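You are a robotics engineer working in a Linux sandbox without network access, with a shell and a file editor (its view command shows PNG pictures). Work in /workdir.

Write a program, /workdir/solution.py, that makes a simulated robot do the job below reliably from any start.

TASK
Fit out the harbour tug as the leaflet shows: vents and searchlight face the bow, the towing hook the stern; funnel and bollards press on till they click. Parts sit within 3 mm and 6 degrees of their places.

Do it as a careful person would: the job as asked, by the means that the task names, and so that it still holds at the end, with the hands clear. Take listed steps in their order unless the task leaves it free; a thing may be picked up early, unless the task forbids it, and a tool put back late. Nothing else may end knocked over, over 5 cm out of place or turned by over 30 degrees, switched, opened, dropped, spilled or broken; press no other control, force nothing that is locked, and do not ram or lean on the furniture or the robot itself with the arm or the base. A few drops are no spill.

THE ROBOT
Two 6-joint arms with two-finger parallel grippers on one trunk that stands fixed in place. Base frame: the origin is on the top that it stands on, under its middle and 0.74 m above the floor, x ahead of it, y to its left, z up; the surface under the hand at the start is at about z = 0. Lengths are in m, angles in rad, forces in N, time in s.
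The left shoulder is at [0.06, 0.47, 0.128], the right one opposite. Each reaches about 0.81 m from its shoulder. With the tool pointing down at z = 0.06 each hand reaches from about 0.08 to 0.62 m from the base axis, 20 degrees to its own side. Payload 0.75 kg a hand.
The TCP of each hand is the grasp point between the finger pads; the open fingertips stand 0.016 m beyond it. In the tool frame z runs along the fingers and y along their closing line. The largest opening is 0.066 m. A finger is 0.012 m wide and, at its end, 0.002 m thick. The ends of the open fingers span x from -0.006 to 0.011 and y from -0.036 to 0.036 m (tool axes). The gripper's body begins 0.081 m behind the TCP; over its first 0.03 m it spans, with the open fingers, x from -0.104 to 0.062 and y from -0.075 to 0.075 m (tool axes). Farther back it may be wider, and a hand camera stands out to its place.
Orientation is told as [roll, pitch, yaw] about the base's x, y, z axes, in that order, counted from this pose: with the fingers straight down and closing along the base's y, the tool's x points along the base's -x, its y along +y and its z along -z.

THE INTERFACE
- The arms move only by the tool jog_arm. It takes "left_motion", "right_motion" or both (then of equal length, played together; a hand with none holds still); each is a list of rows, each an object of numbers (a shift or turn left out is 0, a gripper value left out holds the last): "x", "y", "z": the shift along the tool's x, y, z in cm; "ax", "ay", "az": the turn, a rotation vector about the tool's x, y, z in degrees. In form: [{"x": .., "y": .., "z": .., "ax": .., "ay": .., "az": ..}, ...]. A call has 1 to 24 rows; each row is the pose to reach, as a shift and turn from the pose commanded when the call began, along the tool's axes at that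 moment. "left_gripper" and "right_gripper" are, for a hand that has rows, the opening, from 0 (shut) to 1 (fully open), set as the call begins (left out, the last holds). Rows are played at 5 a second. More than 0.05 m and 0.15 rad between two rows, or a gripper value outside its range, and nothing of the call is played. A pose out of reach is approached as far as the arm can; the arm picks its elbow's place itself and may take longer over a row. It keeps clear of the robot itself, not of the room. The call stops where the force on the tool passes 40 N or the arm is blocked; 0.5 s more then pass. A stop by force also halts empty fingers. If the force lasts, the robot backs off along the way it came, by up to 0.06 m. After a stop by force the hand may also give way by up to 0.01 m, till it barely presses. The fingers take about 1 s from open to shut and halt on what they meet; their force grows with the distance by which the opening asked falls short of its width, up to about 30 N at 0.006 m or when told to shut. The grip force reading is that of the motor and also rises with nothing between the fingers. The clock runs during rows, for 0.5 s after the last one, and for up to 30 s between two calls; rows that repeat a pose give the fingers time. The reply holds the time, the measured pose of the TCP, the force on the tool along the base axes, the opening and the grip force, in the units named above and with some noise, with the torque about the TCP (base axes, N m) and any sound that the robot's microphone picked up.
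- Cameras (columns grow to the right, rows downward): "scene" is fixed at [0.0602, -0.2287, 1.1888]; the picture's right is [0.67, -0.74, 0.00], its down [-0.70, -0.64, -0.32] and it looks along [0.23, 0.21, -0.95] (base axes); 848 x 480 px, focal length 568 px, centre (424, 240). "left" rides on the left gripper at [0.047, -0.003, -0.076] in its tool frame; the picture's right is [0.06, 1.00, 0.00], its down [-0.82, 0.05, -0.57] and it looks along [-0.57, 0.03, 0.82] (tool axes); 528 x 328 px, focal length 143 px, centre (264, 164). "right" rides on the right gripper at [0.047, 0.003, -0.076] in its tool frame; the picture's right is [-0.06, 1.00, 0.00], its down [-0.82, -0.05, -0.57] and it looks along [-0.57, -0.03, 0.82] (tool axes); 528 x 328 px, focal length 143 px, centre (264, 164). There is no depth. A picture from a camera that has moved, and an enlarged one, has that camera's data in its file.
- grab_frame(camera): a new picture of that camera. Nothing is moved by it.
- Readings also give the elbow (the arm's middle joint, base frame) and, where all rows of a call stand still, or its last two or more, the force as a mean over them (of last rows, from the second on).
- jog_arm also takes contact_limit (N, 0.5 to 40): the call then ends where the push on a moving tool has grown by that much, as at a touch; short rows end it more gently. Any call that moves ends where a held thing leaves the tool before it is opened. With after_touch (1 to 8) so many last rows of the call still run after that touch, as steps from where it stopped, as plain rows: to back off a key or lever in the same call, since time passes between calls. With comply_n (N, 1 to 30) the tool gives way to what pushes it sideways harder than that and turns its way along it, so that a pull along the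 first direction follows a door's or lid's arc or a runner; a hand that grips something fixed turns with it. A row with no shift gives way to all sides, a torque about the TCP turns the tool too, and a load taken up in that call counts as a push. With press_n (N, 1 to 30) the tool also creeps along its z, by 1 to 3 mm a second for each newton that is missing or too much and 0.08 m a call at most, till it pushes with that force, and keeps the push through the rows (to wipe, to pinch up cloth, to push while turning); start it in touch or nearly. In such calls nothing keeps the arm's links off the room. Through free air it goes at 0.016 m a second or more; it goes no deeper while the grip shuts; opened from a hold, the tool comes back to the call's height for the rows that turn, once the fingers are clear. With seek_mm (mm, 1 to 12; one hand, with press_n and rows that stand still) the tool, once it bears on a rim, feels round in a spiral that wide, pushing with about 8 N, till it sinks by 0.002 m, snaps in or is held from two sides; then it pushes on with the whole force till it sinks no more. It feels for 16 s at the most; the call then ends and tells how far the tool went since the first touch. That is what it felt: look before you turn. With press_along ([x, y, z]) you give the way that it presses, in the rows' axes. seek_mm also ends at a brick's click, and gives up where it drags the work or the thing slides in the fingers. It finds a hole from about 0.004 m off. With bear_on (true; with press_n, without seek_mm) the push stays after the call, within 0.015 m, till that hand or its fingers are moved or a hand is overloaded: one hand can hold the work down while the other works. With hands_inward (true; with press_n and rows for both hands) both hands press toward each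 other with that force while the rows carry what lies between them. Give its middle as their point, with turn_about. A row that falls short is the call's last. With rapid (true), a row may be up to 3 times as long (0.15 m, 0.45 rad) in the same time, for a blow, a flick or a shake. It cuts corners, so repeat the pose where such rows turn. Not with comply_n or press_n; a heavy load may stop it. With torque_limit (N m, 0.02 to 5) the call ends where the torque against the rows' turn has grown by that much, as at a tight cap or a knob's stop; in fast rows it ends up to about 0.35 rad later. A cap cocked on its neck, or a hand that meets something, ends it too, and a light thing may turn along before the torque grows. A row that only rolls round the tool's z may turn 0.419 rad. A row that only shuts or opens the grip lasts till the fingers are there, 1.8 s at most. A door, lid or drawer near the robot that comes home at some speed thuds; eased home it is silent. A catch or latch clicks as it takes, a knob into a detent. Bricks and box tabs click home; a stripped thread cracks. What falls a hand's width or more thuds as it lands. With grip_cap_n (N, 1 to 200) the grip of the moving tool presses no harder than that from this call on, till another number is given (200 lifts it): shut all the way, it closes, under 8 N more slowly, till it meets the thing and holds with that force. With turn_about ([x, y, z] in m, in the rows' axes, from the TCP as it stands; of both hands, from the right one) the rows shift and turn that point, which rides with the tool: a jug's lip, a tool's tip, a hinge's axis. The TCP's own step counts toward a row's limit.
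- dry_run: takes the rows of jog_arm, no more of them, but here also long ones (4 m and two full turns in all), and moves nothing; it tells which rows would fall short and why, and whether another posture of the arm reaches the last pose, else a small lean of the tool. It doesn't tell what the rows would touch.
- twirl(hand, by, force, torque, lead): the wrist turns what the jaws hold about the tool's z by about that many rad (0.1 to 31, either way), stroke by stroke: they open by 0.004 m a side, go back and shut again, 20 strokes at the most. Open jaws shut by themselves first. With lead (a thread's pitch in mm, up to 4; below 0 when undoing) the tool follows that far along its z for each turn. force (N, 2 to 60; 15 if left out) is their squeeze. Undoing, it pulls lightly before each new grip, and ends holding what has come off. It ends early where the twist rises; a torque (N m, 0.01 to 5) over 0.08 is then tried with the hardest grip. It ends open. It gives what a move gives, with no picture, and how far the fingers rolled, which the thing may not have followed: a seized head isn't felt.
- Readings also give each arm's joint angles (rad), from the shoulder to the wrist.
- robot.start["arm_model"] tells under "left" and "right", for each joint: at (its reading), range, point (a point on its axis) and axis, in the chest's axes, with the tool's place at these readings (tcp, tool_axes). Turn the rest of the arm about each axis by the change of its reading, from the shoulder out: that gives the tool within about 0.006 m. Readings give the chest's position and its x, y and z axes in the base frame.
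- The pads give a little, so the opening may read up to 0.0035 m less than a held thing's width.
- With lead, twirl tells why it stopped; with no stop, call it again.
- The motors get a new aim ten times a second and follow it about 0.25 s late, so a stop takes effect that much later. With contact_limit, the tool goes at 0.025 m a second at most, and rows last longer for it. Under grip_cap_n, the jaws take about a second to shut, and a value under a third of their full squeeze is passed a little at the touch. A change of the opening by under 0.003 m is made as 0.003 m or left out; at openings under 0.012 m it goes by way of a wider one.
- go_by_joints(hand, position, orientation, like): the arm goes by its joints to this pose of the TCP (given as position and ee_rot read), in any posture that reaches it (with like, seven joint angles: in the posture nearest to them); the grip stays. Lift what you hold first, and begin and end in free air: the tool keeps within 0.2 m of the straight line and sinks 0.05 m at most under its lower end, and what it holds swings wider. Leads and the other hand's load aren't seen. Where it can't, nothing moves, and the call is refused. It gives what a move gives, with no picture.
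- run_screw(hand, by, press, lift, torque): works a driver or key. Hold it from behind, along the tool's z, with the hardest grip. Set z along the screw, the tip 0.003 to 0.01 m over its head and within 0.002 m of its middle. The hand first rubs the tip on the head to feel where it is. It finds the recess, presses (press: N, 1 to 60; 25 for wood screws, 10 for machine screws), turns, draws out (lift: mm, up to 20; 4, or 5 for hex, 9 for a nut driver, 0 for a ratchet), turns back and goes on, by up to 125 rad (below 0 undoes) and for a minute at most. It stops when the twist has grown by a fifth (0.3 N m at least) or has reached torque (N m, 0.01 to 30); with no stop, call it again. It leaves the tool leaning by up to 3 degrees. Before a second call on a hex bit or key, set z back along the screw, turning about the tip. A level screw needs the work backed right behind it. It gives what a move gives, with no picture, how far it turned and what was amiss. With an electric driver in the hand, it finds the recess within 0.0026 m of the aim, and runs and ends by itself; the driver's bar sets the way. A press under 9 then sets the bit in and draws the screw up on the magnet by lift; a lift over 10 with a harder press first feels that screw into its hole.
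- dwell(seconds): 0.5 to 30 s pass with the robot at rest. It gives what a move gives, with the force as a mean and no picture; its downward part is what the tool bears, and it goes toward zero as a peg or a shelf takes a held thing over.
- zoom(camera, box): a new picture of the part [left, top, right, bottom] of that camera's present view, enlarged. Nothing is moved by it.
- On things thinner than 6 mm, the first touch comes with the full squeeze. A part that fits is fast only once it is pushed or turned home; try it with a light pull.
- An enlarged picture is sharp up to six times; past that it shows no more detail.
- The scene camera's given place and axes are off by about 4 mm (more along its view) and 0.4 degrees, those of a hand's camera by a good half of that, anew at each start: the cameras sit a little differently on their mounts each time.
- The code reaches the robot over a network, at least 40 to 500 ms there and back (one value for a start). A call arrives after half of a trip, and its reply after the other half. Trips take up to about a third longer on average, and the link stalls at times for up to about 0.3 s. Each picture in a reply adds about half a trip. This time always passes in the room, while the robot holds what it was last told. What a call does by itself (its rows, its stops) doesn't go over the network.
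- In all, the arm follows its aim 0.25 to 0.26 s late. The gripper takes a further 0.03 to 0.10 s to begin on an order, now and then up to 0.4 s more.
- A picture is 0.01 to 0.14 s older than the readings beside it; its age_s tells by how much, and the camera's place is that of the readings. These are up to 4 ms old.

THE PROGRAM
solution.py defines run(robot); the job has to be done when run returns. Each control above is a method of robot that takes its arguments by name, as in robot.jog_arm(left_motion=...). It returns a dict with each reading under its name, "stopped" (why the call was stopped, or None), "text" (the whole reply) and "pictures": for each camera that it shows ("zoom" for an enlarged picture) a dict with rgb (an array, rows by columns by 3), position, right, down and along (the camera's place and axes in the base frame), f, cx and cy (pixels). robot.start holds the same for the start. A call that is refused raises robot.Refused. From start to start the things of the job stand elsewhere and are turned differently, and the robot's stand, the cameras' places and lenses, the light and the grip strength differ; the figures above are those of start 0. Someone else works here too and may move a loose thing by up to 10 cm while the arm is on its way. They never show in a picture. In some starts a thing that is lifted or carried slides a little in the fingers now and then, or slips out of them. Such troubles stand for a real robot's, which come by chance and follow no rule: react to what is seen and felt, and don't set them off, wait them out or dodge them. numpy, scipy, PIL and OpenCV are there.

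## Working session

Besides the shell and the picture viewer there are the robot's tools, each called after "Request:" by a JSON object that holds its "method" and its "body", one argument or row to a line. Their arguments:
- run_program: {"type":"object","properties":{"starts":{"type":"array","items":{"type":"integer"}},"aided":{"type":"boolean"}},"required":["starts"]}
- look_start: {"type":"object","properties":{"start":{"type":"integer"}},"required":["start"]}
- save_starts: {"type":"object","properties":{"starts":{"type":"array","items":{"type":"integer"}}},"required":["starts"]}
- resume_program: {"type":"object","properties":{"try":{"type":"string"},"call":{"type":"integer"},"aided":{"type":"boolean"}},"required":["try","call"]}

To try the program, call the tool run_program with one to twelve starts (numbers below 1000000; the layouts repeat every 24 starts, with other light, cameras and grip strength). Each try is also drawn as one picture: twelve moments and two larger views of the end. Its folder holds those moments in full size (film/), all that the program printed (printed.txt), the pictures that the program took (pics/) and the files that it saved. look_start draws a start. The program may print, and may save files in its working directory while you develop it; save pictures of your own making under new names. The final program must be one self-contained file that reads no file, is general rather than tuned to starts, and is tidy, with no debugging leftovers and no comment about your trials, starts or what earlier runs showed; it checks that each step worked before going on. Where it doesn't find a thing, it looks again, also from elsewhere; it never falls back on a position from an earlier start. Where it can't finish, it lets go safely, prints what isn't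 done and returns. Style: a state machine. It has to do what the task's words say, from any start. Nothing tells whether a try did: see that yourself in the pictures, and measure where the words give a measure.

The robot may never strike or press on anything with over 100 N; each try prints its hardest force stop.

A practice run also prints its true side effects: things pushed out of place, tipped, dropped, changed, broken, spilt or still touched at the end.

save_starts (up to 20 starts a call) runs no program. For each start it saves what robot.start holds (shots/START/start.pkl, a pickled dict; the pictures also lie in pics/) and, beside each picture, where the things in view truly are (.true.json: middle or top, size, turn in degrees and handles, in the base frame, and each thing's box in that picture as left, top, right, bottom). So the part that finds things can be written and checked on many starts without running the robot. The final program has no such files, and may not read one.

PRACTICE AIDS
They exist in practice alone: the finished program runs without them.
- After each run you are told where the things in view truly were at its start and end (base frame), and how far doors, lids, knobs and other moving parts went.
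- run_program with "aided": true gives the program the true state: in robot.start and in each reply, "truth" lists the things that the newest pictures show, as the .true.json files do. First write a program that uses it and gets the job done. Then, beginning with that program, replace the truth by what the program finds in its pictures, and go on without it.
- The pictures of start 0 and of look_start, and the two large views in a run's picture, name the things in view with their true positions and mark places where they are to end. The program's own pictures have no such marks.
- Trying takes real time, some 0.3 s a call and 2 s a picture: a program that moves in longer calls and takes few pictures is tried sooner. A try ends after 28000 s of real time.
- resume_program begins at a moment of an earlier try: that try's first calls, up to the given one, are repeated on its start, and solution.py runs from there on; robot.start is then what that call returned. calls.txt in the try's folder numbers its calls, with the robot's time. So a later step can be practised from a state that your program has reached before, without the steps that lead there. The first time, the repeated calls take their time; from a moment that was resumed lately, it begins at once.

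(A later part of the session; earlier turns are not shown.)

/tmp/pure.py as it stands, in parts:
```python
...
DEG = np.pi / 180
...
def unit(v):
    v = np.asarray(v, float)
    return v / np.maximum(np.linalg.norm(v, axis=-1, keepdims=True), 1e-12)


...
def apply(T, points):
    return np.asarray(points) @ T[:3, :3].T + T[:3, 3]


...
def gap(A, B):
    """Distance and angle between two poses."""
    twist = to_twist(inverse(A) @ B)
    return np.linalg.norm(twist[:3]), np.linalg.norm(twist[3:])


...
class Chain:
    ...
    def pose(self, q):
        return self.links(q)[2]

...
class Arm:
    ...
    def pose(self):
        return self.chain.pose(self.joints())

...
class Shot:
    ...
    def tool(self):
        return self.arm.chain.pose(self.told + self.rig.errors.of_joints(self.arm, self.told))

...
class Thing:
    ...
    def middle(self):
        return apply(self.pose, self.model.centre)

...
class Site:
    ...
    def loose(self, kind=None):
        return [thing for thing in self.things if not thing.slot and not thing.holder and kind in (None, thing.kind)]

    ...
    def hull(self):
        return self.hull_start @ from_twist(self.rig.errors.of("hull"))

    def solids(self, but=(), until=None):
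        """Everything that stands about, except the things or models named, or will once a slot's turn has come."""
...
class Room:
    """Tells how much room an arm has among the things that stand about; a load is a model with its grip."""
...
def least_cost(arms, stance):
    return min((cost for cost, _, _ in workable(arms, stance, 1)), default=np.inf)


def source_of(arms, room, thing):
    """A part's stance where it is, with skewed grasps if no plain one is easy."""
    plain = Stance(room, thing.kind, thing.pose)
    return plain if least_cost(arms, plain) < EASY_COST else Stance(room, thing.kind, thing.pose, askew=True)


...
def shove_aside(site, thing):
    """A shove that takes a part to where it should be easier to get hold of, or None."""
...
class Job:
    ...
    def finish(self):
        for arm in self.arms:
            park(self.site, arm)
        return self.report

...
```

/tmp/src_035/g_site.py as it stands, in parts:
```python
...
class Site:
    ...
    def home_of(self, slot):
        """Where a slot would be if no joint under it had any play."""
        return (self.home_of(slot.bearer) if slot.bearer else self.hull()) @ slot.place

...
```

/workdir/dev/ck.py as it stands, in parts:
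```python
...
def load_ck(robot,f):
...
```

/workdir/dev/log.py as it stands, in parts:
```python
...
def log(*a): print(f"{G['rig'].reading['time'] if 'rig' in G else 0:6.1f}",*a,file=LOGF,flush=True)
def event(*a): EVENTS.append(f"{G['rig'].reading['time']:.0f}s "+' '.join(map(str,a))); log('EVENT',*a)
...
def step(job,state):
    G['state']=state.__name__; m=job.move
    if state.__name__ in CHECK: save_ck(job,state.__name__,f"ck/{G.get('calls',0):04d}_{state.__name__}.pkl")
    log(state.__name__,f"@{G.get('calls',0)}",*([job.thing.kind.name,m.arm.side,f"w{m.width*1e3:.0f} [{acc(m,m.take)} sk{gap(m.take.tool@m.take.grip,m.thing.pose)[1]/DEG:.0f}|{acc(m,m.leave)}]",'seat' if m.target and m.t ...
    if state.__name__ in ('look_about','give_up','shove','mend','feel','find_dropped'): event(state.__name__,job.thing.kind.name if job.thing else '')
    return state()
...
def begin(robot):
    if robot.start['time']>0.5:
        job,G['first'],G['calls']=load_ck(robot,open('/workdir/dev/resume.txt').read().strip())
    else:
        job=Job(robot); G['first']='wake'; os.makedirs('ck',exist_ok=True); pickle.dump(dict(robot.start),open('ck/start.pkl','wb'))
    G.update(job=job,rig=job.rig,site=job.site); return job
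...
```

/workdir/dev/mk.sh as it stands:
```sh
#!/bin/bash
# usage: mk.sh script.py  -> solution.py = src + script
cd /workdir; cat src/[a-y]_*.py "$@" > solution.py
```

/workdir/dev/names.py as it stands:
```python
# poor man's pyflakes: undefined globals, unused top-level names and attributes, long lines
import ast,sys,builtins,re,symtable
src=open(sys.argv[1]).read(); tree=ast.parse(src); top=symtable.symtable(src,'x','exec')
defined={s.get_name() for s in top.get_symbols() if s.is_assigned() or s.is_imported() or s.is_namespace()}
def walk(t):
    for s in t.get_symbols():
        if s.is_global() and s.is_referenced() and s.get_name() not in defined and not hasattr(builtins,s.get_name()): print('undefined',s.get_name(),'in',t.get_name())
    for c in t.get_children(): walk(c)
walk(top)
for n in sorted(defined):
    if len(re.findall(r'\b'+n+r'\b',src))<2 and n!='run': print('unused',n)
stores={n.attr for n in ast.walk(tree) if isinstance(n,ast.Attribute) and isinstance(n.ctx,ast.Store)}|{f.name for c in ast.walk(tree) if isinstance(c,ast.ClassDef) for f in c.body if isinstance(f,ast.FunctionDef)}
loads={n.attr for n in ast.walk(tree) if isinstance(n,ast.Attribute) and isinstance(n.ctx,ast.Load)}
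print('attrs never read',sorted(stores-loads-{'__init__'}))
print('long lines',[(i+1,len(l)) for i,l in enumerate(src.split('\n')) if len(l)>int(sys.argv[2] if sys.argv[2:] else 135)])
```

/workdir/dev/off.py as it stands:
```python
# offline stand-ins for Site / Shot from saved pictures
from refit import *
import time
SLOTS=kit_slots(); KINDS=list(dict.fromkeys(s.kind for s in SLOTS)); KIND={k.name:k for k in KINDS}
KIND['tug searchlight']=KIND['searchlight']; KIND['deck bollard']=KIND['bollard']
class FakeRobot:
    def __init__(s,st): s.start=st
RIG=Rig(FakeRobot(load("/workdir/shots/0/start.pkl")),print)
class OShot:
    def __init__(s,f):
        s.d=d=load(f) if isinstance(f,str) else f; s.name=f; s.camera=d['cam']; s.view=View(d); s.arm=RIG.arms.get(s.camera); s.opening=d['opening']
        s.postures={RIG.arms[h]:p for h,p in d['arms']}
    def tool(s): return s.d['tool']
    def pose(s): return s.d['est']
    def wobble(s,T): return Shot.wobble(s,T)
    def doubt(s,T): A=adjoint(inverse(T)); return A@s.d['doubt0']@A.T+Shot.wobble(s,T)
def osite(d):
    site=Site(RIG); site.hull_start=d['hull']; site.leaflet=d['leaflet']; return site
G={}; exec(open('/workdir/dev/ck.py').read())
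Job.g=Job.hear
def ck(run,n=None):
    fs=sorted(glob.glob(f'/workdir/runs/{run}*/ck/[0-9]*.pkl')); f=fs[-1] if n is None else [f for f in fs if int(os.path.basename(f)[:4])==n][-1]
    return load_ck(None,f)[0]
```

```bash
cd /workdir; cat > dev/rF.py <<'EOF'
def run(robot):
    job=begin(robot); state=getattr(job,G['first']); n=0; shoved=0; last=None
    try:
        while state and n<700 and not os.path.exists('/workdir/dev/STOP'):
            n+=1
            if state==job.choose:
                site=job.site; arms=job.arms
                t=min(site.loose(),key=lambda t:np.linalg.norm((t.middle()-site.hull()[:3,3]-[.08,0,0])[:2]))
                c=least_cost(arms,source_of(arms,Room(site.solids([t])),t))
                if last:
                    u=min(site.loose(last[0]),key=lambda t:np.linalg.norm(t.middle()-last[1]),default=None)
                    event('AFTER',last[0].name,u and (u.middle()*1e3).round(),'meant',(last[1]*1e3).round(),'up',u and round(u.pose[2,2],2),'cost',u and round(least_cost(arms,source_of(arms,Room(site.solids([u])),u)),1))
                if shoved>=2: state=job.finish; continue
                m=shove_aside(site,t); shoved+=1; last=None
                if not m: event('no shove',t.kind.name); continue
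                sl=apply(m.tools[0],TIPS)-apply(m.take.tool,TIPS); last=(t.kind,t.middle()+sl-.005*unit(sl))
                event('SHOVE',t.kind.name,(t.middle()*1e3).round(),f'c{c:.1f}',m.arm.side,(sl*1e3).round(),f'lean {np.arccos(-m.take.tool[2,2])/DEG:.0f} turn {gap(m.tools[0],m.take.tool)[1]/DEG:.0f}')
                job.slot=site.slots[0]; job.move,job.thing,job.arm=m,t,m.arm; state=job.shove
            try: state=step(job,state)
            except Trouble as t: event('TROUBLE',G['state'],job.thing.kind.name if job.thing else '',t); state=job.recover
    except Exception: log(traceback.format_exc()); print(traceback.format_exc()[-300:])
    finish(job)
EOF
rm -f dev/STOP; dev/mk.sh dev/log.py dev/rF.py; cat src/[a-y]_*.py > /tmp/pure.py; python3 dev/names.py /tmp/pure.py
```

```text
attrs never read []
long lines []
```

Request:
{"method": "run_program", "body": {
  "starts": [3009,3013,3014,3022,3023,3006]
}}

```text
start 3009: the program ran to its end; ended at 174 s after 120 calls; force stops 0; side effects: none; picture: runs/036_start3009/film.png
truly, at the start (base frame, m): ballast weight middle [0.233, -0.091, 0.011], turned -155.0 degrees; drive motor middle [0.397, 0.235, 0.014], turned -105.0 degrees; battery pack middle [0.189, 0.028, 0.013], turned 9.0 degrees; radio receiver middle [0.122, -0.064, 0.011], turned -125.0 degrees; engine casing middle [0.368, 0.398, 0.023], turned -41.0 degrees; cowl vent middle [0.498, 0.075, 0.021], turned 110.0 degrees; cowl vent middle [0.184, 0.128, 0.021], turned 65.0 degrees; deckhouse middle [0.425, -0.357, 0.025], turned -4.0 degrees; wheelhouse middle [0.265, 0.132, 0.02], turned -19.0 degrees; wheelhouse roof middle [0.07, -0.236, 0.01], turned 145.0 degrees; tug searchlight middle [0.324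, -0.34, 0.013], turned -78.0 degrees; mast middle [0.44, -0.288, 0.065], turned -69.0 degrees; anchor winch middle [0.236, -0.251, 0.015], turned 91.0 degrees; towing post middle [0.485, -0.103, 0.014], turned 162.0 degrees; lifeboat middle [0.269, 0.322, 0.013], turned 7.0 degrees; funnel middle [0.223, 0.395, 0.016], turned 127.0 degrees
truly, at the end (base frame, m): ballast weight middle [0.233, -0.091, 0.011], turned -155.0 degrees; drive motor middle [0.397, 0.235, 0.014], turned -105.0 degrees; battery pack middle [0.189, 0.028, 0.013], turned 9.0 degrees; radio receiver middle [0.122, -0.064, 0.011], turned -125.0 degrees; engine casing middle [0.368, 0.398, 0.023], turned -41.0 degrees; cowl vent middle [0.5, 0.044, 0.021], turned 90.0 degrees; cowl vent middle [0.184, 0.128, 0.021], turned 65.0 degrees; deckhouse middle [0.425, -0.357, 0.025], turned -4.0 degrees; wheelhouse middle [0.265, 0.132, 0.02], turned -19.0 degrees; wheelhouse roof middle [0.07, -0.236, 0.01], turned 145.0 degrees; tug searchlight middle [0.324, -0.34, 0.013], turned -78.0 degrees; mast middle [0.44, -0.288, 0.065], turned -69.0 degrees; anchor winch middle [0.236, -0.251, 0.015], turned 91.0 degrees; towing post middle [0.485, -0.103, 0.014], turned 162.0 degrees; lifeboat middle [0.269, 0.322, 0.013], turned 7.0 degrees; funnel middle [0.223, 0.395, 0.016], turned 127.0 degrees
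Not fitted: drive motor, ballast weight, battery pack, radio receiver, engine casing, deckhouse, bollard, bollard, bollard, bollard, anchor winch, lifeboat, towing post, cowl vent, cowl vent, funnel, wheelhouse, wheelhouse roof, searchlight, mast
fitted 0 time 174.3 real 218 cpu 42

start 3013: the program ran to its end; ended at 204 s after 164 calls; force stops 0; side effects: none; picture: runs/036_start3013/film.png
truly, at the start (base frame, m): ballast weight middle [0.036, -0.264, 0.011], turned 150.0 degrees; drive motor middle [0.228, 0.075, 0.014], turned 138.0 degrees; battery pack middle [0.49, -0.204, 0.013], turned -177.0 degrees; radio receiver middle [0.273, -0.529, 0.011], turned 19.0 degrees; engine casing middle [0.125, 0.115, 0.023], turned 74.0 degrees; cowl vent middle [0.32, 0.263, 0.021], turned -172.0 degrees; cowl vent middle [0.171, -0.15, 0.021], turned 101.0 degrees; deckhouse middle [0.426, -0.503, 0.025], turned 112.0 degrees; wheelhouse middle [0.049, -0.166, 0.02], turned 93.0 degrees; wheelhouse roof middle [0.522, -0.285, 0.01], turned -169.0 degrees; tug searchlight middle [0.191, -0.215, 0.013], turned 15.0 degrees; mast middle [0.534, -0.407, 0.065], turned -162.0 degrees; anchor winch middle [0.178, -0.387, 0.015], turned -17.0 degrees; towing post middle [0.518, 0.095, 0.014], turned -146.0 degrees; lifeboat middle [0.478, 0.041, 0.013], turned -5.0 degrees; funnel middle [0.288, 0.008, 0.016], turned -101.0 degrees
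truly, at the end (base frame, m): ballast weight middle [0.036, -0.264, 0.011], turned 150.0 degrees; drive motor middle [0.228, 0.075, 0.014], turned 138.0 degrees; battery pack middle [0.508, -0.204, 0.013], turned -180.0 degrees; radio receiver middle [0.273, -0.529, 0.011], turned 19.0 degrees; engine casing middle [0.125, 0.115, 0.023], turned 74.0 degrees; cowl vent middle [0.32, 0.263, 0.021], turned -172.0 degrees; cowl vent middle [0.171, -0.15, 0.021], turned 101.0 degrees; deckhouse middle [0.426, -0.503, 0.025], turned 112.0 degrees; wheelhouse middle [0.049, -0.166, 0.02], turned 93.0 degrees; wheelhouse roof middle [0.522, -0.285, 0.01], turned -169.0 degrees; tug searchlight middle [0.191, -0.215, 0.013], turned 15.0 degrees; mast middle [0.534, -0.407, 0.065], turned -162.0 degrees; anchor winch middle [0.178, -0.387, 0.015], turned -17.0 degrees; towing post middle [0.518, 0.095, 0.014], turned -146.0 degrees; lifeboat middle [0.478, 0.041, 0.013], turned -5.0 degrees; funnel middle [0.288, 0.008, 0.016], turned -101.0 degrees
Not fitted: drive motor, ballast weight, battery pack, radio receiver, engine casing, deckhouse, bollard, bollard, bollard, bollard, anchor winch, lifeboat, towing post, cowl vent, cowl vent, funnel, wheelhouse, wheelhouse roof, searchlight, mast
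fitted 0 time 204.0 real 250 cpu 52

start 3014: the program ran to its end; ended at 190 s after 157 calls; force stops 0; side effects: none; picture: runs/036_start3014/film.png
truly, at the start (base frame, m): ballast weight middle [0.245, 0.342, 0.011], turned 33.0 degrees; drive motor middle [0.247, 0.157, 0.014], turned 3.0 degrees; battery pack middle [0.295, -0.201, 0.013], turned 86.0 degrees; radio receiver middle [0.15, -0.05, 0.011], turned 81.0 degrees; engine casing middle [0.121, 0.302, 0.023], turned 97.0 degrees; cowl vent middle [0.441, 0.233, 0.021], turned 131.0 degrees; cowl vent middle [0.15, 0.183, 0.021], turned 39.0 degrees; deckhouse middle [0.273, -0.337, 0.025], turned 89.0 degrees; wheelhouse middle [0.26, 0.057, 0.02], turned -132.0 degrees; wheelhouse roof middle [0.64, -0.238, 0.01], turned -129.0 degrees; tug searchlight middle [0.086, -0.081, 0.013], turned -22.0 degrees; mast middle [0.472, -0.3, 0.065], turned -97.0 degrees; anchor winch middle [0.0, -0.207, 0.015], turned -63.0 degrees; towing post middle [0.314, 0.249, 0.014], turned 126.0 degrees; lifeboat middle [0.484, 0.125, 0.013], turned 97.0 degrees; funnel middle [0.476, -0.121, 0.016], turned -165.0 degrees
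truly, at the end (base frame, m): ballast weight middle [0.245, 0.342, 0.011], turned 33.0 degrees; drive motor middle [0.247, 0.157, 0.014], turned 3.0 degrees; battery pack middle [0.295, -0.201, 0.013], turned 86.0 degrees; radio receiver middle [0.15, -0.05, 0.011], turned 81.0 degrees; engine casing middle [0.121, 0.302, 0.023], turned 97.0 degrees; cowl vent middle [0.441, 0.233, 0.021], turned 131.0 degrees; cowl vent middle [0.15, 0.183, 0.021], turned 39.0 degrees; deckhouse middle [0.273, -0.337, 0.025], turned 89.0 degrees; wheelhouse middle [0.26, 0.057, 0.02], turned -132.0 degrees; wheelhouse roof middle [0.64, -0.238, 0.01], turned -129.0 degrees; tug searchlight middle [0.086, -0.081, 0.013], turned -22.0 degrees; mast middle [0.472, -0.3, 0.065], turned -97.0 degrees; anchor winch middle [0.0, -0.207, 0.015], turned -63.0 degrees; towing post middle [0.314, 0.249, 0.014], turned 126.0 degrees; lifeboat middle [0.484, 0.125, 0.013], turned 97.0 degrees; funnel middle [0.476, -0.191, 0.016], turned -77.0 degrees
Not fitted: drive motor, ballast weight, battery pack, radio receiver, engine casing, deckhouse, bollard, bollard, bollard, bollard, anchor winch, lifeboat, towing post, cowl vent, cowl vent, funnel, wheelhouse, wheelhouse roof, searchlight, mast
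fitted 0 time 190.2 real 247 cpu 57

start 3022: the program ran to its end; ended at 115 s after 114 calls; force stops 0; side effects: none; picture: runs/036_start3022/film.png
truly, at the start (base frame, m): ballast weight middle [0.342, 0.27, 0.011], turned 122.0 degrees; drive motor middle [0.273, -0.01, 0.014], turned 177.0 degrees; battery pack middle [0.091, -0.245, 0.013], turned 52.0 degrees; radio receiver middle [0.205, -0.154, 0.011], turned 60.0 degrees; engine casing middle [0.349, 0.41, 0.023], turned 98.0 degrees; cowl vent middle [0.282, 0.287, 0.021], turned 173.0 degrees; cowl vent middle [0.293, 0.107, 0.021], turned -68.0 degrees; deckhouse middle [0.594, -0.337, 0.025], turned 15.0 degrees; wheelhouse middle [0.189, -0.094, 0.02], turned 83.0 degrees; wheelhouse roof middle [0.353, -0.314, 0.01], turned 84.0 degrees; tug searchlight middle [0.05, -0.303, 0.013], turned -167.0 degrees; mast middle [0.467, -0.171, 0.065], turned -13.0 degrees; anchor winch middle [0.332, -0.245, 0.015], turned -122.0 degrees; towing post middle [0.204, 0.154, 0.014], turned -82.0 degrees; lifeboat middle [0.472, 0.3, 0.013], turned 79.0 degrees; funnel middle [0.475, 0.155, 0.016], turned 67.0 degrees
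truly, at the end (base frame, m): ballast weight middle [0.342, 0.27, 0.011], turned 122.0 degrees; drive motor middle [0.273, -0.01, 0.014], turned 177.0 degrees; battery pack middle [0.091, -0.245, 0.013], turned 52.0 degrees; radio receiver middle [0.205, -0.154, 0.011], turned 60.0 degrees; engine casing middle [0.349, 0.41, 0.023], turned 98.0 degrees; cowl vent middle [0.282, 0.287, 0.021], turned 173.0 degrees; cowl vent middle [0.293, 0.107, 0.021], turned -68.0 degrees; deckhouse middle [0.594, -0.337, 0.025], turned 15.0 degrees; wheelhouse middle [0.189, -0.094, 0.02], turned 83.0 degrees; wheelhouse roof middle [0.353, -0.314, 0.01], turned 84.0 degrees; tug searchlight middle [0.05, -0.303, 0.013], turned -167.0 degrees; mast middle [0.467, -0.171, 0.065], turned -13.0 degrees; anchor winch middle [0.332, -0.245, 0.015], turned -122.0 degrees; towing post middle [0.204, 0.154, 0.014], turned -82.0 degrees; lifeboat middle [0.472, 0.3, 0.013], turned 79.0 degrees; funnel middle [0.475, 0.155, 0.016], turned 67.0 degrees
Not fitted: drive motor, ballast weight, battery pack, radio receiver, engine casing, deckhouse, bollard, bollard, bollard, bollard, anchor winch, lifeboat, towing post, cowl vent, cowl vent, funnel, wheelhouse, wheelhouse roof, searchlight, mast
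fitted 0 time 115.3 real 169 cpu 37

start 3023: the program ran to its end; ended at 217 s after 178 calls; force stops 0; side effects: none; picture: runs/036_start3023/film.png
truly, at the start (base frame, m): ballast weight middle [0.396, 0.364, 0.011], turned 72.0 degrees; drive motor middle [0.203, 0.385, 0.014], turned 116.0 degrees; battery pack middle [0.368, -0.314, 0.013], turned 116.0 degrees; radio receiver middle [0.236, 0.139, 0.011], turned 42.0 degrees; engine casing middle [0.308, 0.493, 0.023], turned -174.0 degrees; cowl vent middle [0.147, 0.195, 0.021], turned 139.0 degrees; cowl vent middle [0.279, 0.095, 0.021], turned -63.0 degrees; deckhouse middle [0.563, -0.254, 0.025], turned -176.0 degrees; wheelhouse middle [0.169, -0.131, 0.02], turned -32.0 degrees; wheelhouse roof middle [0.491, -0.01, 0.01], turned 97.0 degrees; tug searchlight middle [0.229, -0.14, 0.013], turned 63.0 degrees; mast middle [0.472, -0.157, 0.065], turned -146.0 degrees; anchor winch middle [0.334, -0.261, 0.015], turned -121.0 degrees; funnel middle [0.164, 0.104, 0.016], turned 1.0 degrees; deck bollard middle [0.263, 0.224, 0.008], turned -117.0 degrees; deck bollard middle [0.247, -0.069, 0.008], turned 151.0 degrees
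truly, at the end (base frame, m): ballast weight middle [0.396, 0.364, 0.011], turned 72.0 degrees; drive motor middle [0.203, 0.385, 0.014], turned 116.0 degrees; battery pack middle [0.368, -0.314, 0.013], turned 116.0 degrees; radio receiver middle [0.236, 0.139, 0.011], turned 42.0 degrees; engine casing middle [0.308, 0.493, 0.023], turned -174.0 degrees; cowl vent middle [0.147, 0.195, 0.021], turned 139.0 degrees; cowl vent middle [0.279, 0.095, 0.021], turned -63.0 degrees; deckhouse middle [0.563, -0.254, 0.025], turned -176.0 degrees; wheelhouse middle [0.169, -0.131, 0.02], turned -32.0 degrees; wheelhouse roof middle [0.491, -0.01, 0.01], turned 97.0 degrees; tug searchlight middle [0.229, -0.14, 0.013], turned 63.0 degrees; mast middle [0.472, -0.157, 0.065], turned -146.0 degrees; anchor winch middle [0.334, -0.261, 0.015], turned -121.0 degrees; towing post middle [0.472, 0.046, 0.014], turned 166.0 degrees; lifeboat middle [0.502, 0.214, 0.013], turned -64.0 degrees; funnel middle [0.164, 0.104, 0.016], turned 1.0 degrees
Not fitted: drive motor, ballast weight, battery pack, radio receiver, engine casing, deckhouse, bollard, bollard, bollard, bollard, anchor winch, lifeboat, towing post, cowl vent, cowl vent, funnel, wheelhouse, wheelhouse roof, searchlight, mast
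fitted 0 time 216.6 real 276 cpu 63

start 3006: the program ran to its end; ended at 170 s after 115 calls; force stops 0; side effects: none; picture: runs/036_start3006/film.png
truly, at the start (base frame, m): ballast weight middle [0.128, 0.272, 0.011], turned 76.0 degrees; drive motor middle [0.168, -0.005, 0.014], turned 3.0 degrees; battery pack middle [0.444, -0.191, 0.013], turned 131.0 degrees; radio receiver middle [0.249, 0.21, 0.011], turned -141.0 degrees; engine casing middle [0.259, 0.353, 0.023], turned -167.0 degrees; cowl vent middle [0.429, 0.235, 0.021], turned -15.0 degrees; cowl vent middle [0.082, -0.01, 0.021], turned -39.0 degrees; deckhouse middle [0.47, -0.329, 0.025], turned -35.0 degrees; wheelhouse middle [0.436, -0.081, 0.02], turned -172.0 degrees; wheelhouse roof middle [-0.022, -0.203, 0.01], turned -76.0 degrees; tug searchlight middle [0.19, 0.045, 0.013], turned 6.0 degrees; mast middle [0.249, -0.269, 0.065], turned 14.0 degrees; anchor winch middle [0.13, -0.242, 0.015], turned -169.0 degrees; towing post middle [0.238, -0.124, 0.014], turned 102.0 degrees; lifeboat middle [0.179, 0.16, 0.013], turned 139.0 degrees; funnel middle [0.431, 0.125, 0.016], turned 2.0 degrees
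truly, at the end (base frame, m): ballast weight middle [0.128, 0.272, 0.011], turned 76.0 degrees; drive motor middle [0.168, -0.005, 0.014], turned 3.0 degrees; battery pack middle [0.444, -0.191, 0.013], turned 131.0 degrees; radio receiver middle [0.249, 0.21, 0.011], turned -141.0 degrees; engine casing middle [0.259, 0.353, 0.023], turned -167.0 degrees; cowl vent middle [0.429, 0.235, 0.021], turned -15.0 degrees; cowl vent middle [0.082, -0.01, 0.021], turned -39.0 degrees; deckhouse middle [0.47, -0.329, 0.025], turned -35.0 degrees; wheelhouse middle [0.435, -0.122, 0.02], turned 180.0 degrees; wheelhouse roof middle [-0.022, -0.203, 0.01], turned -76.0 degrees; tug searchlight middle [0.19, 0.045, 0.013], turned 6.0 degrees; mast middle [0.249, -0.269, 0.065], turned 14.0 degrees; anchor winch middle [0.13, -0.242, 0.015], turned -169.0 degrees; towing post middle [0.238, -0.124, 0.014], turned 102.0 degrees; lifeboat middle [0.179, 0.16, 0.013], turned 139.0 degrees; funnel middle [0.431, 0.125, 0.016], turned 2.0 degrees
Not fitted: drive motor, ballast weight, battery pack, radio receiver, engine casing, deckhouse, bollard, bollard, bollard, bollard, anchor winch, lifeboat, towing post, cowl vent, cowl vent, funnel, wheelhouse, wheelhouse roof, searchlight, mast
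fitted 0 time 169.6 real 216 cpu 45
```

```bash
cd /workdir; for d in runs/036_*; do echo "== $d"; cat $d/events.txt; done; dev/mk.sh
```

```text
== runs/036_start3006
113s SHOVE bollard [475.  37.   7.] c2.5 left [ 28. 104.   0.] lean 14 turn 0
113s shove bollard
137s look_about bollard
137s AFTER bollard [501. 127.   7.] meant [501. 137.   7.] up -0.0 cost 0.0
137s SHOVE wheelhouse [435. -82.  20.] c0.0 right [  0. -48.   0.] lean 0 turn 0
137s shove wheelhouse
163s look_about wheelhouse
163s AFTER wheelhouse [ 435. -123.   20.] meant [ 435. -125.   20.] up 1.0 cost 0.0
== runs/036_start3009
121s SHOVE bollard [463.  29.   7.] c9.8 left [  0. 108.   0.] lean 30 turn 33
121s shove bollard
146s look_about bollard
146s AFTER bollard [458. 121.   7.] meant [463. 132.   7.] up 0.0 cost 3.8
146s SHOVE cowl vent [495.  76.  20.] c1.9 left [ 12. -46.   0.] lean 14 turn 0
146s shove cowl vent
163s look_about cowl vent
163s AFTER cowl vent [497.  45.  21.] meant [506.  34.  20.] up 1.0 cost 4.2
== runs/036_start3013
149s SHOVE battery pack [ 495. -201.   14.] c0.0 right [ 34. -34.   0.] lean 14 turn 0
149s shove battery pack
178s look_about battery pack
178s AFTER battery pack [ 499. -232.   11.] meant [ 526. -231.   14.] up 1.0 cost 0.0
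178s SHOVE battery pack [ 499. -232.   11.] c0.0 right [34. 34.  0.] lean 0 turn 0
178s shove battery pack
195s look_about battery pack
195s AFTER battery pack [ 510. -202.   12.] meant [ 530. -202.   11.] up 1.0 cost 0.2
== runs/036_start3014
105s SHOVE bollard [460.  19.   7.] c11.6 left [-0. 78.  0.] lean 35 turn 11
105s shove bollard
127s look_about bollard
153s AFTER bollard [432. 109.   8.] meant [460.  92.   7.] up 0.0 cost 4.1
153s SHOVE funnel [ 475. -117.   17.] c2.9 right [  0. -78.   0.] lean 14 turn 0
153s shove funnel
182s look_about funnel
182s AFTER funnel [ 475. -186.   16.] meant [ 475. -190.   17.] up 0.0 cost 1.2
== runs/036_start3022
102s no shove bollard
102s no shove bollard
== runs/036_start3023
124s SHOVE towing post [460.  90.  15.] c6.8 left [ 34. -34.   0.] lean 44 turn 8
124s shove towing post
144s look_about towing post
179s AFTER towing post [465.  68.  15.] meant [491.  60.  15.] up 1.0 cost 4.7
179s SHOVE towing post [465.  68.  15.] c4.7 left [ 34. -34.   0.] lean 35 turn 16
179s shove towing post
197s look_about towing post
206s AFTER towing post [470.  43.  17.] meant [495.  38.  15.] up 1.0 cost 4.9
```

```bash
cd /workdir; ls runs/035_start2023/film | head -20; grep -E "PLAY|seated .* (deckhouse|wheelhouse|searchlight)|TRY (deckhouse|wheelhouse|searchlight)" runs/035_start2023/log.txt | cut -c1-170; cat > dev/k9.py <<'EOF'
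from off import *
for d in sorted(glob.glob('runs/03[145]_*')):
    job=load_ck(None,sorted(glob.glob(d+'/ck/[0-9]*.pkl'))[-1])[0]; site=job.site; out=''
    for s in site.slots:
        if s.thing and s.kind.name in ('deckhouse','wheelhouse','wheelhouse roof','searchlight'):
            out+=' %5.1f %5.1f |'%tuple((s.thing.pose-site.home_of(s))[:2,3]*1e3)
    print(d[5:],out)
EOF
python3 dev/k9.py
```

```text
00_0s.png
01_46s.png
02_93s.png
03_137s.png
04_217s.png
05_340s.png
06_552s.png
07_736s.png
08_920s.png
09_1075s.png
10_1324s.png
11_1573s.png
 449.4    TRY deckhouse False 1 [ 0.2  1.  18.1  0.3 -0.1 -0. ] rise 18.4 lean 1
 456.2    TRY deckhouse True 2 [-0.5 -0.1  0.2  0.4  0.2 -0. ] rise 0.6 lean 2
 462.9    #102 seated True deckhouse sup0.83 n503 tint0.84 sh1.00 s574 [-0.3  0.5  0.4  0.2 -0.   0. ] v [-2281. -1058. -2238.]
 470.7    #106 seated True deckhouse sup0.82 n407 tint0.75 sh0.89 s456 [-0.3  0.3  0.5  0.1  0.2  0.1] v [-2789. -1379. -2728.]
1086.8    PLAY cowl vent [-1.   1.3 -0.8] [ 0.3  0.3 -0.9]
1133.1    PLAY cowl vent [-1.3  1.5  0.5] [-0.   0.3 -0.7]
1244.5    TRY wheelhouse False 1 [ 0.6  2.2 11.1 -0.1  0.  -0.3] rise 11.2 lean 7
1251.5    TRY wheelhouse True 2 [-0.1 -0.7  0.1 -0.5 -0.6  0.2] rise 0.5 lean 8
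1251.5    PLAY wheelhouse [-0.5 -0.7  0.2] [-0.5 -0.7  0.2]
1258.0    #215 seated True wheelhouse sup0.76 n450 tint0.72 sh1.00 s290 [-0.5  0.2 -0.4 -0.2  0.2 -0. ] v [-465.]
1271.3    #218 seated True wheelhouse sup0.71 n675 tint0.73 sh1.00 s452 [-0.1  0.2 -0.1  0.2 -0.3  0. ] v [-628.]
1308.2    TRY wheelhouse roof False 1 [ 0.6  0.1  8.4  0.6 -0.2 -0. ] rise 8.8 lean 1
1316.0    TRY wheelhouse roof False 2 [-1.4 -2.2  9.8 -0.2 -0.1 -0.1] rise 9.9 lean 0
1320.7    TRY wheelhouse roof False 3 [-1.1  0.6  6.7  0.8 -0.2 -0.1] rise 7.2 lean 1
1328.8    TRY wheelhouse roof False 4 [ 0.9  2.5  9.   0.2 -0.   0.1] rise 9.1 lean 1
1334.9    TRY wheelhouse roof False 5 [-0.5 -1.1  6.5  0.4 -0.1 -0.3] rise 6.7 lean 1
1343.0    TRY wheelhouse roof False 6 [-0.6  1.1  9.3  0.8 -0.3  0.1] rise 9.8 lean 1
1357.3    TRY wheelhouse roof False 7 [ 1.4 -2.  13.   0.1  0.2  0.1] rise 13.2 lean 1
1363.6    TRY wheelhouse roof False 8 [-1.5 -1.1  8.2  0.1 -0.2  0.2] rise 8.4 lean 0
1368.9    TRY wheelhouse roof False 9 [ 1.3  0.8  8.2  0.4 -0.1 -0.1] rise 8.4 lean 1
1374.0    TRY wheelhouse roof False 10 [-1.8  1.7 10.5 -0.   0.  -0. ] rise 10.5 lean 1
1379.2    TRY wheelhouse roof True 11 [-0.1 -1.5 -0.1  0.3  0.8  0.7] rise 0.4 lean 1
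1385.5    PLAY wheelhouse roof [-0.2 -1.4  0.2] [ 0.5 -0.7  0.1]
1391.4    #239 seated True wheelhouse roof sup0.61 n339 tint0.89 sh1.00 s109 [ 0.2 -0.8  0.  -0.  -0.2  0.5] v [-296.]
1401.9    #242 seated True wheelhouse roof sup0.86 n266 tint0.82 sh1.00 s163 [ 0.5  0.3  0.4 -0.1  0.1  0.2] v [-406.]
1439.7    TRY searchlight True 1 [-1.9 -1.4  0.7 -1.8 10.6  0.7] rise 2.3 lean 4
1444.7    PLAY searchlight [-2.9 -2.2  0.9] [-1.3  0.4  1.1]
1450.7    #250 seated True searchlight sup0.69 n240 tint0.78 sh1.00 s79 [ 0.9 -0.1  0.4  0.3  0.6  0.3] v [-170.  -45. -164.]
1556.0    #282 seated True searchlight sup0.58 n240 tint0.78 sh0.99 s76 [ 0.5  0.2 -0.3  0.2  0.3  0.1] v [-219.  -65. -249.]
031_start1020    0.5  -0.2 |   0.8  -0.0 |   0.9   0.2 |   1.0  -0.1 |
031_start1021    0.0  -0.1 |  -0.1  -0.2 |  -0.3  -0.0 |  -0.3  -0.0 |
031_start1022   -0.3  -0.5 |  -0.0  -0.6 |   0.1  -0.3 |  -0.2  -0.5 |
031_start1023    0.1  -0.1 |  -0.5   0.5 |  -0.7   0.7 |  -0.7   0.5 |
031_start1024   -0.3  -0.0 |  -0.2  -0.0 |  -0.5   0.0 |  -0.5  -0.1 |
031_start1025   -0.3  -0.4 |  -0.4  -0.2 |   0.2   0.3 |   0.2  -0.3 |
031_start1029   -0.1  -0.2 |  -0.2  -0.1 |  -0.3   0.0 |   0.1   0.1 |
031_start1032   -0.3  -0.4 |  -0.2  -0.7 |  -0.3  -0.2 |  -0.6  -0.4 |
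031_start1033   -0.3  -0.2 |  -0.2  -0.3 |   0.1   0.0 |  -0.0   0.1 |
031_start1037   -0.1  -0.2 |  -0.1  -0.5 |  -0.1  -0.2 |  -0.3  -0.4 |
031_start1039    0.2   0.6 |   0.2   0.6 |   0.7   0.2 |   0.7  -0.2 |
031_start1040   -0.4  -0.4 |  -0.5  -0.2 |  -0.3   0.3 |  -0.3   0.4 |
034_start1041   -0.3  -0.3 |  -0.3  -0.2 |  -0.4  -0.0 |  -0.6  -0.2 |
034_start1042   -0.0   0.1 |   0.0  -0.1 |  -0.5   0.4 |  -0.9   0.2 |
034_start1043    0.0  -0.5 |   0.5  -0.4 |   0.3  -0.0 |   0.1  -0.3 |
034_start1050   -0.1  -0.2 |  -0.1  -0.3 |   0.4   0.3 |   0.5  -0.0 |
034_start1051   -0.2  -0.2 |  -0.2   0.0 |  -0.3   0.5 |  -0.3   0.5 |
034_start1052    0.2   0.3 |  -0.0  -0.2 |  -0.1   0.1 |   0.1  -0.1 |
034_start1054   -0.3  -0.2 |  -0.2  -0.2 |  -0.5  -0.2 |  -0.7  -0.2 |
034_start1055   -0.1  -0.3 |  -0.2  -0.5 |  -0.4  -0.1 |  -0.4  -0.1 |
034_start1058    0.6   0.2 |  -0.0   0.2 |  -0.2   0.6 |  -0.1   0.7 |
034_start1059   -0.1  -0.2 |  -0.0  -0.2 |   0.1   0.1 |  -0.1   0.1 |
034_start1060   -0.3  -0.0 |  -0.6  -0.6 |  -0.6  -0.6 |  -0.6  -0.5 |
034_start1062    0.2   0.3 |   0.4   0.4 |   0.2   0.8 |  -0.2   0.6 |
035_start2016   -0.4  -0.3 |  -0.6  -0.6 |  -0.4  -0.9 |  -0.1  -1.0 |
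035_start2017    0.2  -0.2 |  -0.1  -0.5 |  -0.3  -0.2 |  -0.3  -0.5 |
035_start2018   -0.3  -0.0 |   0.1  -0.3 |  -0.0   0.0 |   0.0   0.0 |
035_start2019   -0.0   0.3 |  -0.1   0.2 |  -0.0   0.3 |   0.1   0.0 |
035_start2020   -0.3  -0.2 |  -0.1  -0.2 |  -0.4  -0.6 |  -0.5  -0.7 |
035_start2021   -0.3  -0.1 |   0.1   0.4 |  -0.1   0.6 |   0.1   0.3 |
035_start2022    0.0  -0.2 |   0.2   0.0 |  -0.0   0.5 |  -0.2   0.0 |
035_start2023   -0.2   0.2 |  -0.3   0.3 |   0.0   0.5 |   0.3   0.6 |
035_start2024   -0.3  -0.1 |  -0.1  -0.4 |   0.1  -0.1 |   0.1  -0.0 |
035_start2025    0.1  -0.0 |
035_start2026   -0.2  -0.0 |  -0.4  -0.2 |  -0.4  -0.2 |  -0.5  -0.4 |
035_start2027   -0.2  -0.2 |  -0.0  -0.1 |  -0.1   0.0 |  -0.3  -0.1 |
```

```bash
cd /workdir && ls && cat dev/mk.sh && ls dev/STOP 2>/dev/null; dev/mk.sh && wc -l solution.py && grep -n "open(\|pickle\|import " solution.py | head -20 && python3 dev/names.py solution.py
```

```text
dev
log.txt
m1.png
pics
runs
shots
solution.py
src
start0
t1.png
t2.png
t3.png
t_leaf.png
t_mos.png
#!/bin/bash
# usage: mk.sh script.py  -> solution.py = src + script
cd /workdir; cat src/[a-y]_*.py "$@" > solution.py
3155 solution.py
9:import itertools
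10:import re
12:import cv2
13:import numpy as np
14:from scipy.spatial import ConvexHull, cKDTree
15:from scipy.spatial.transform import Rotation
attrs never read []
long lines []
```

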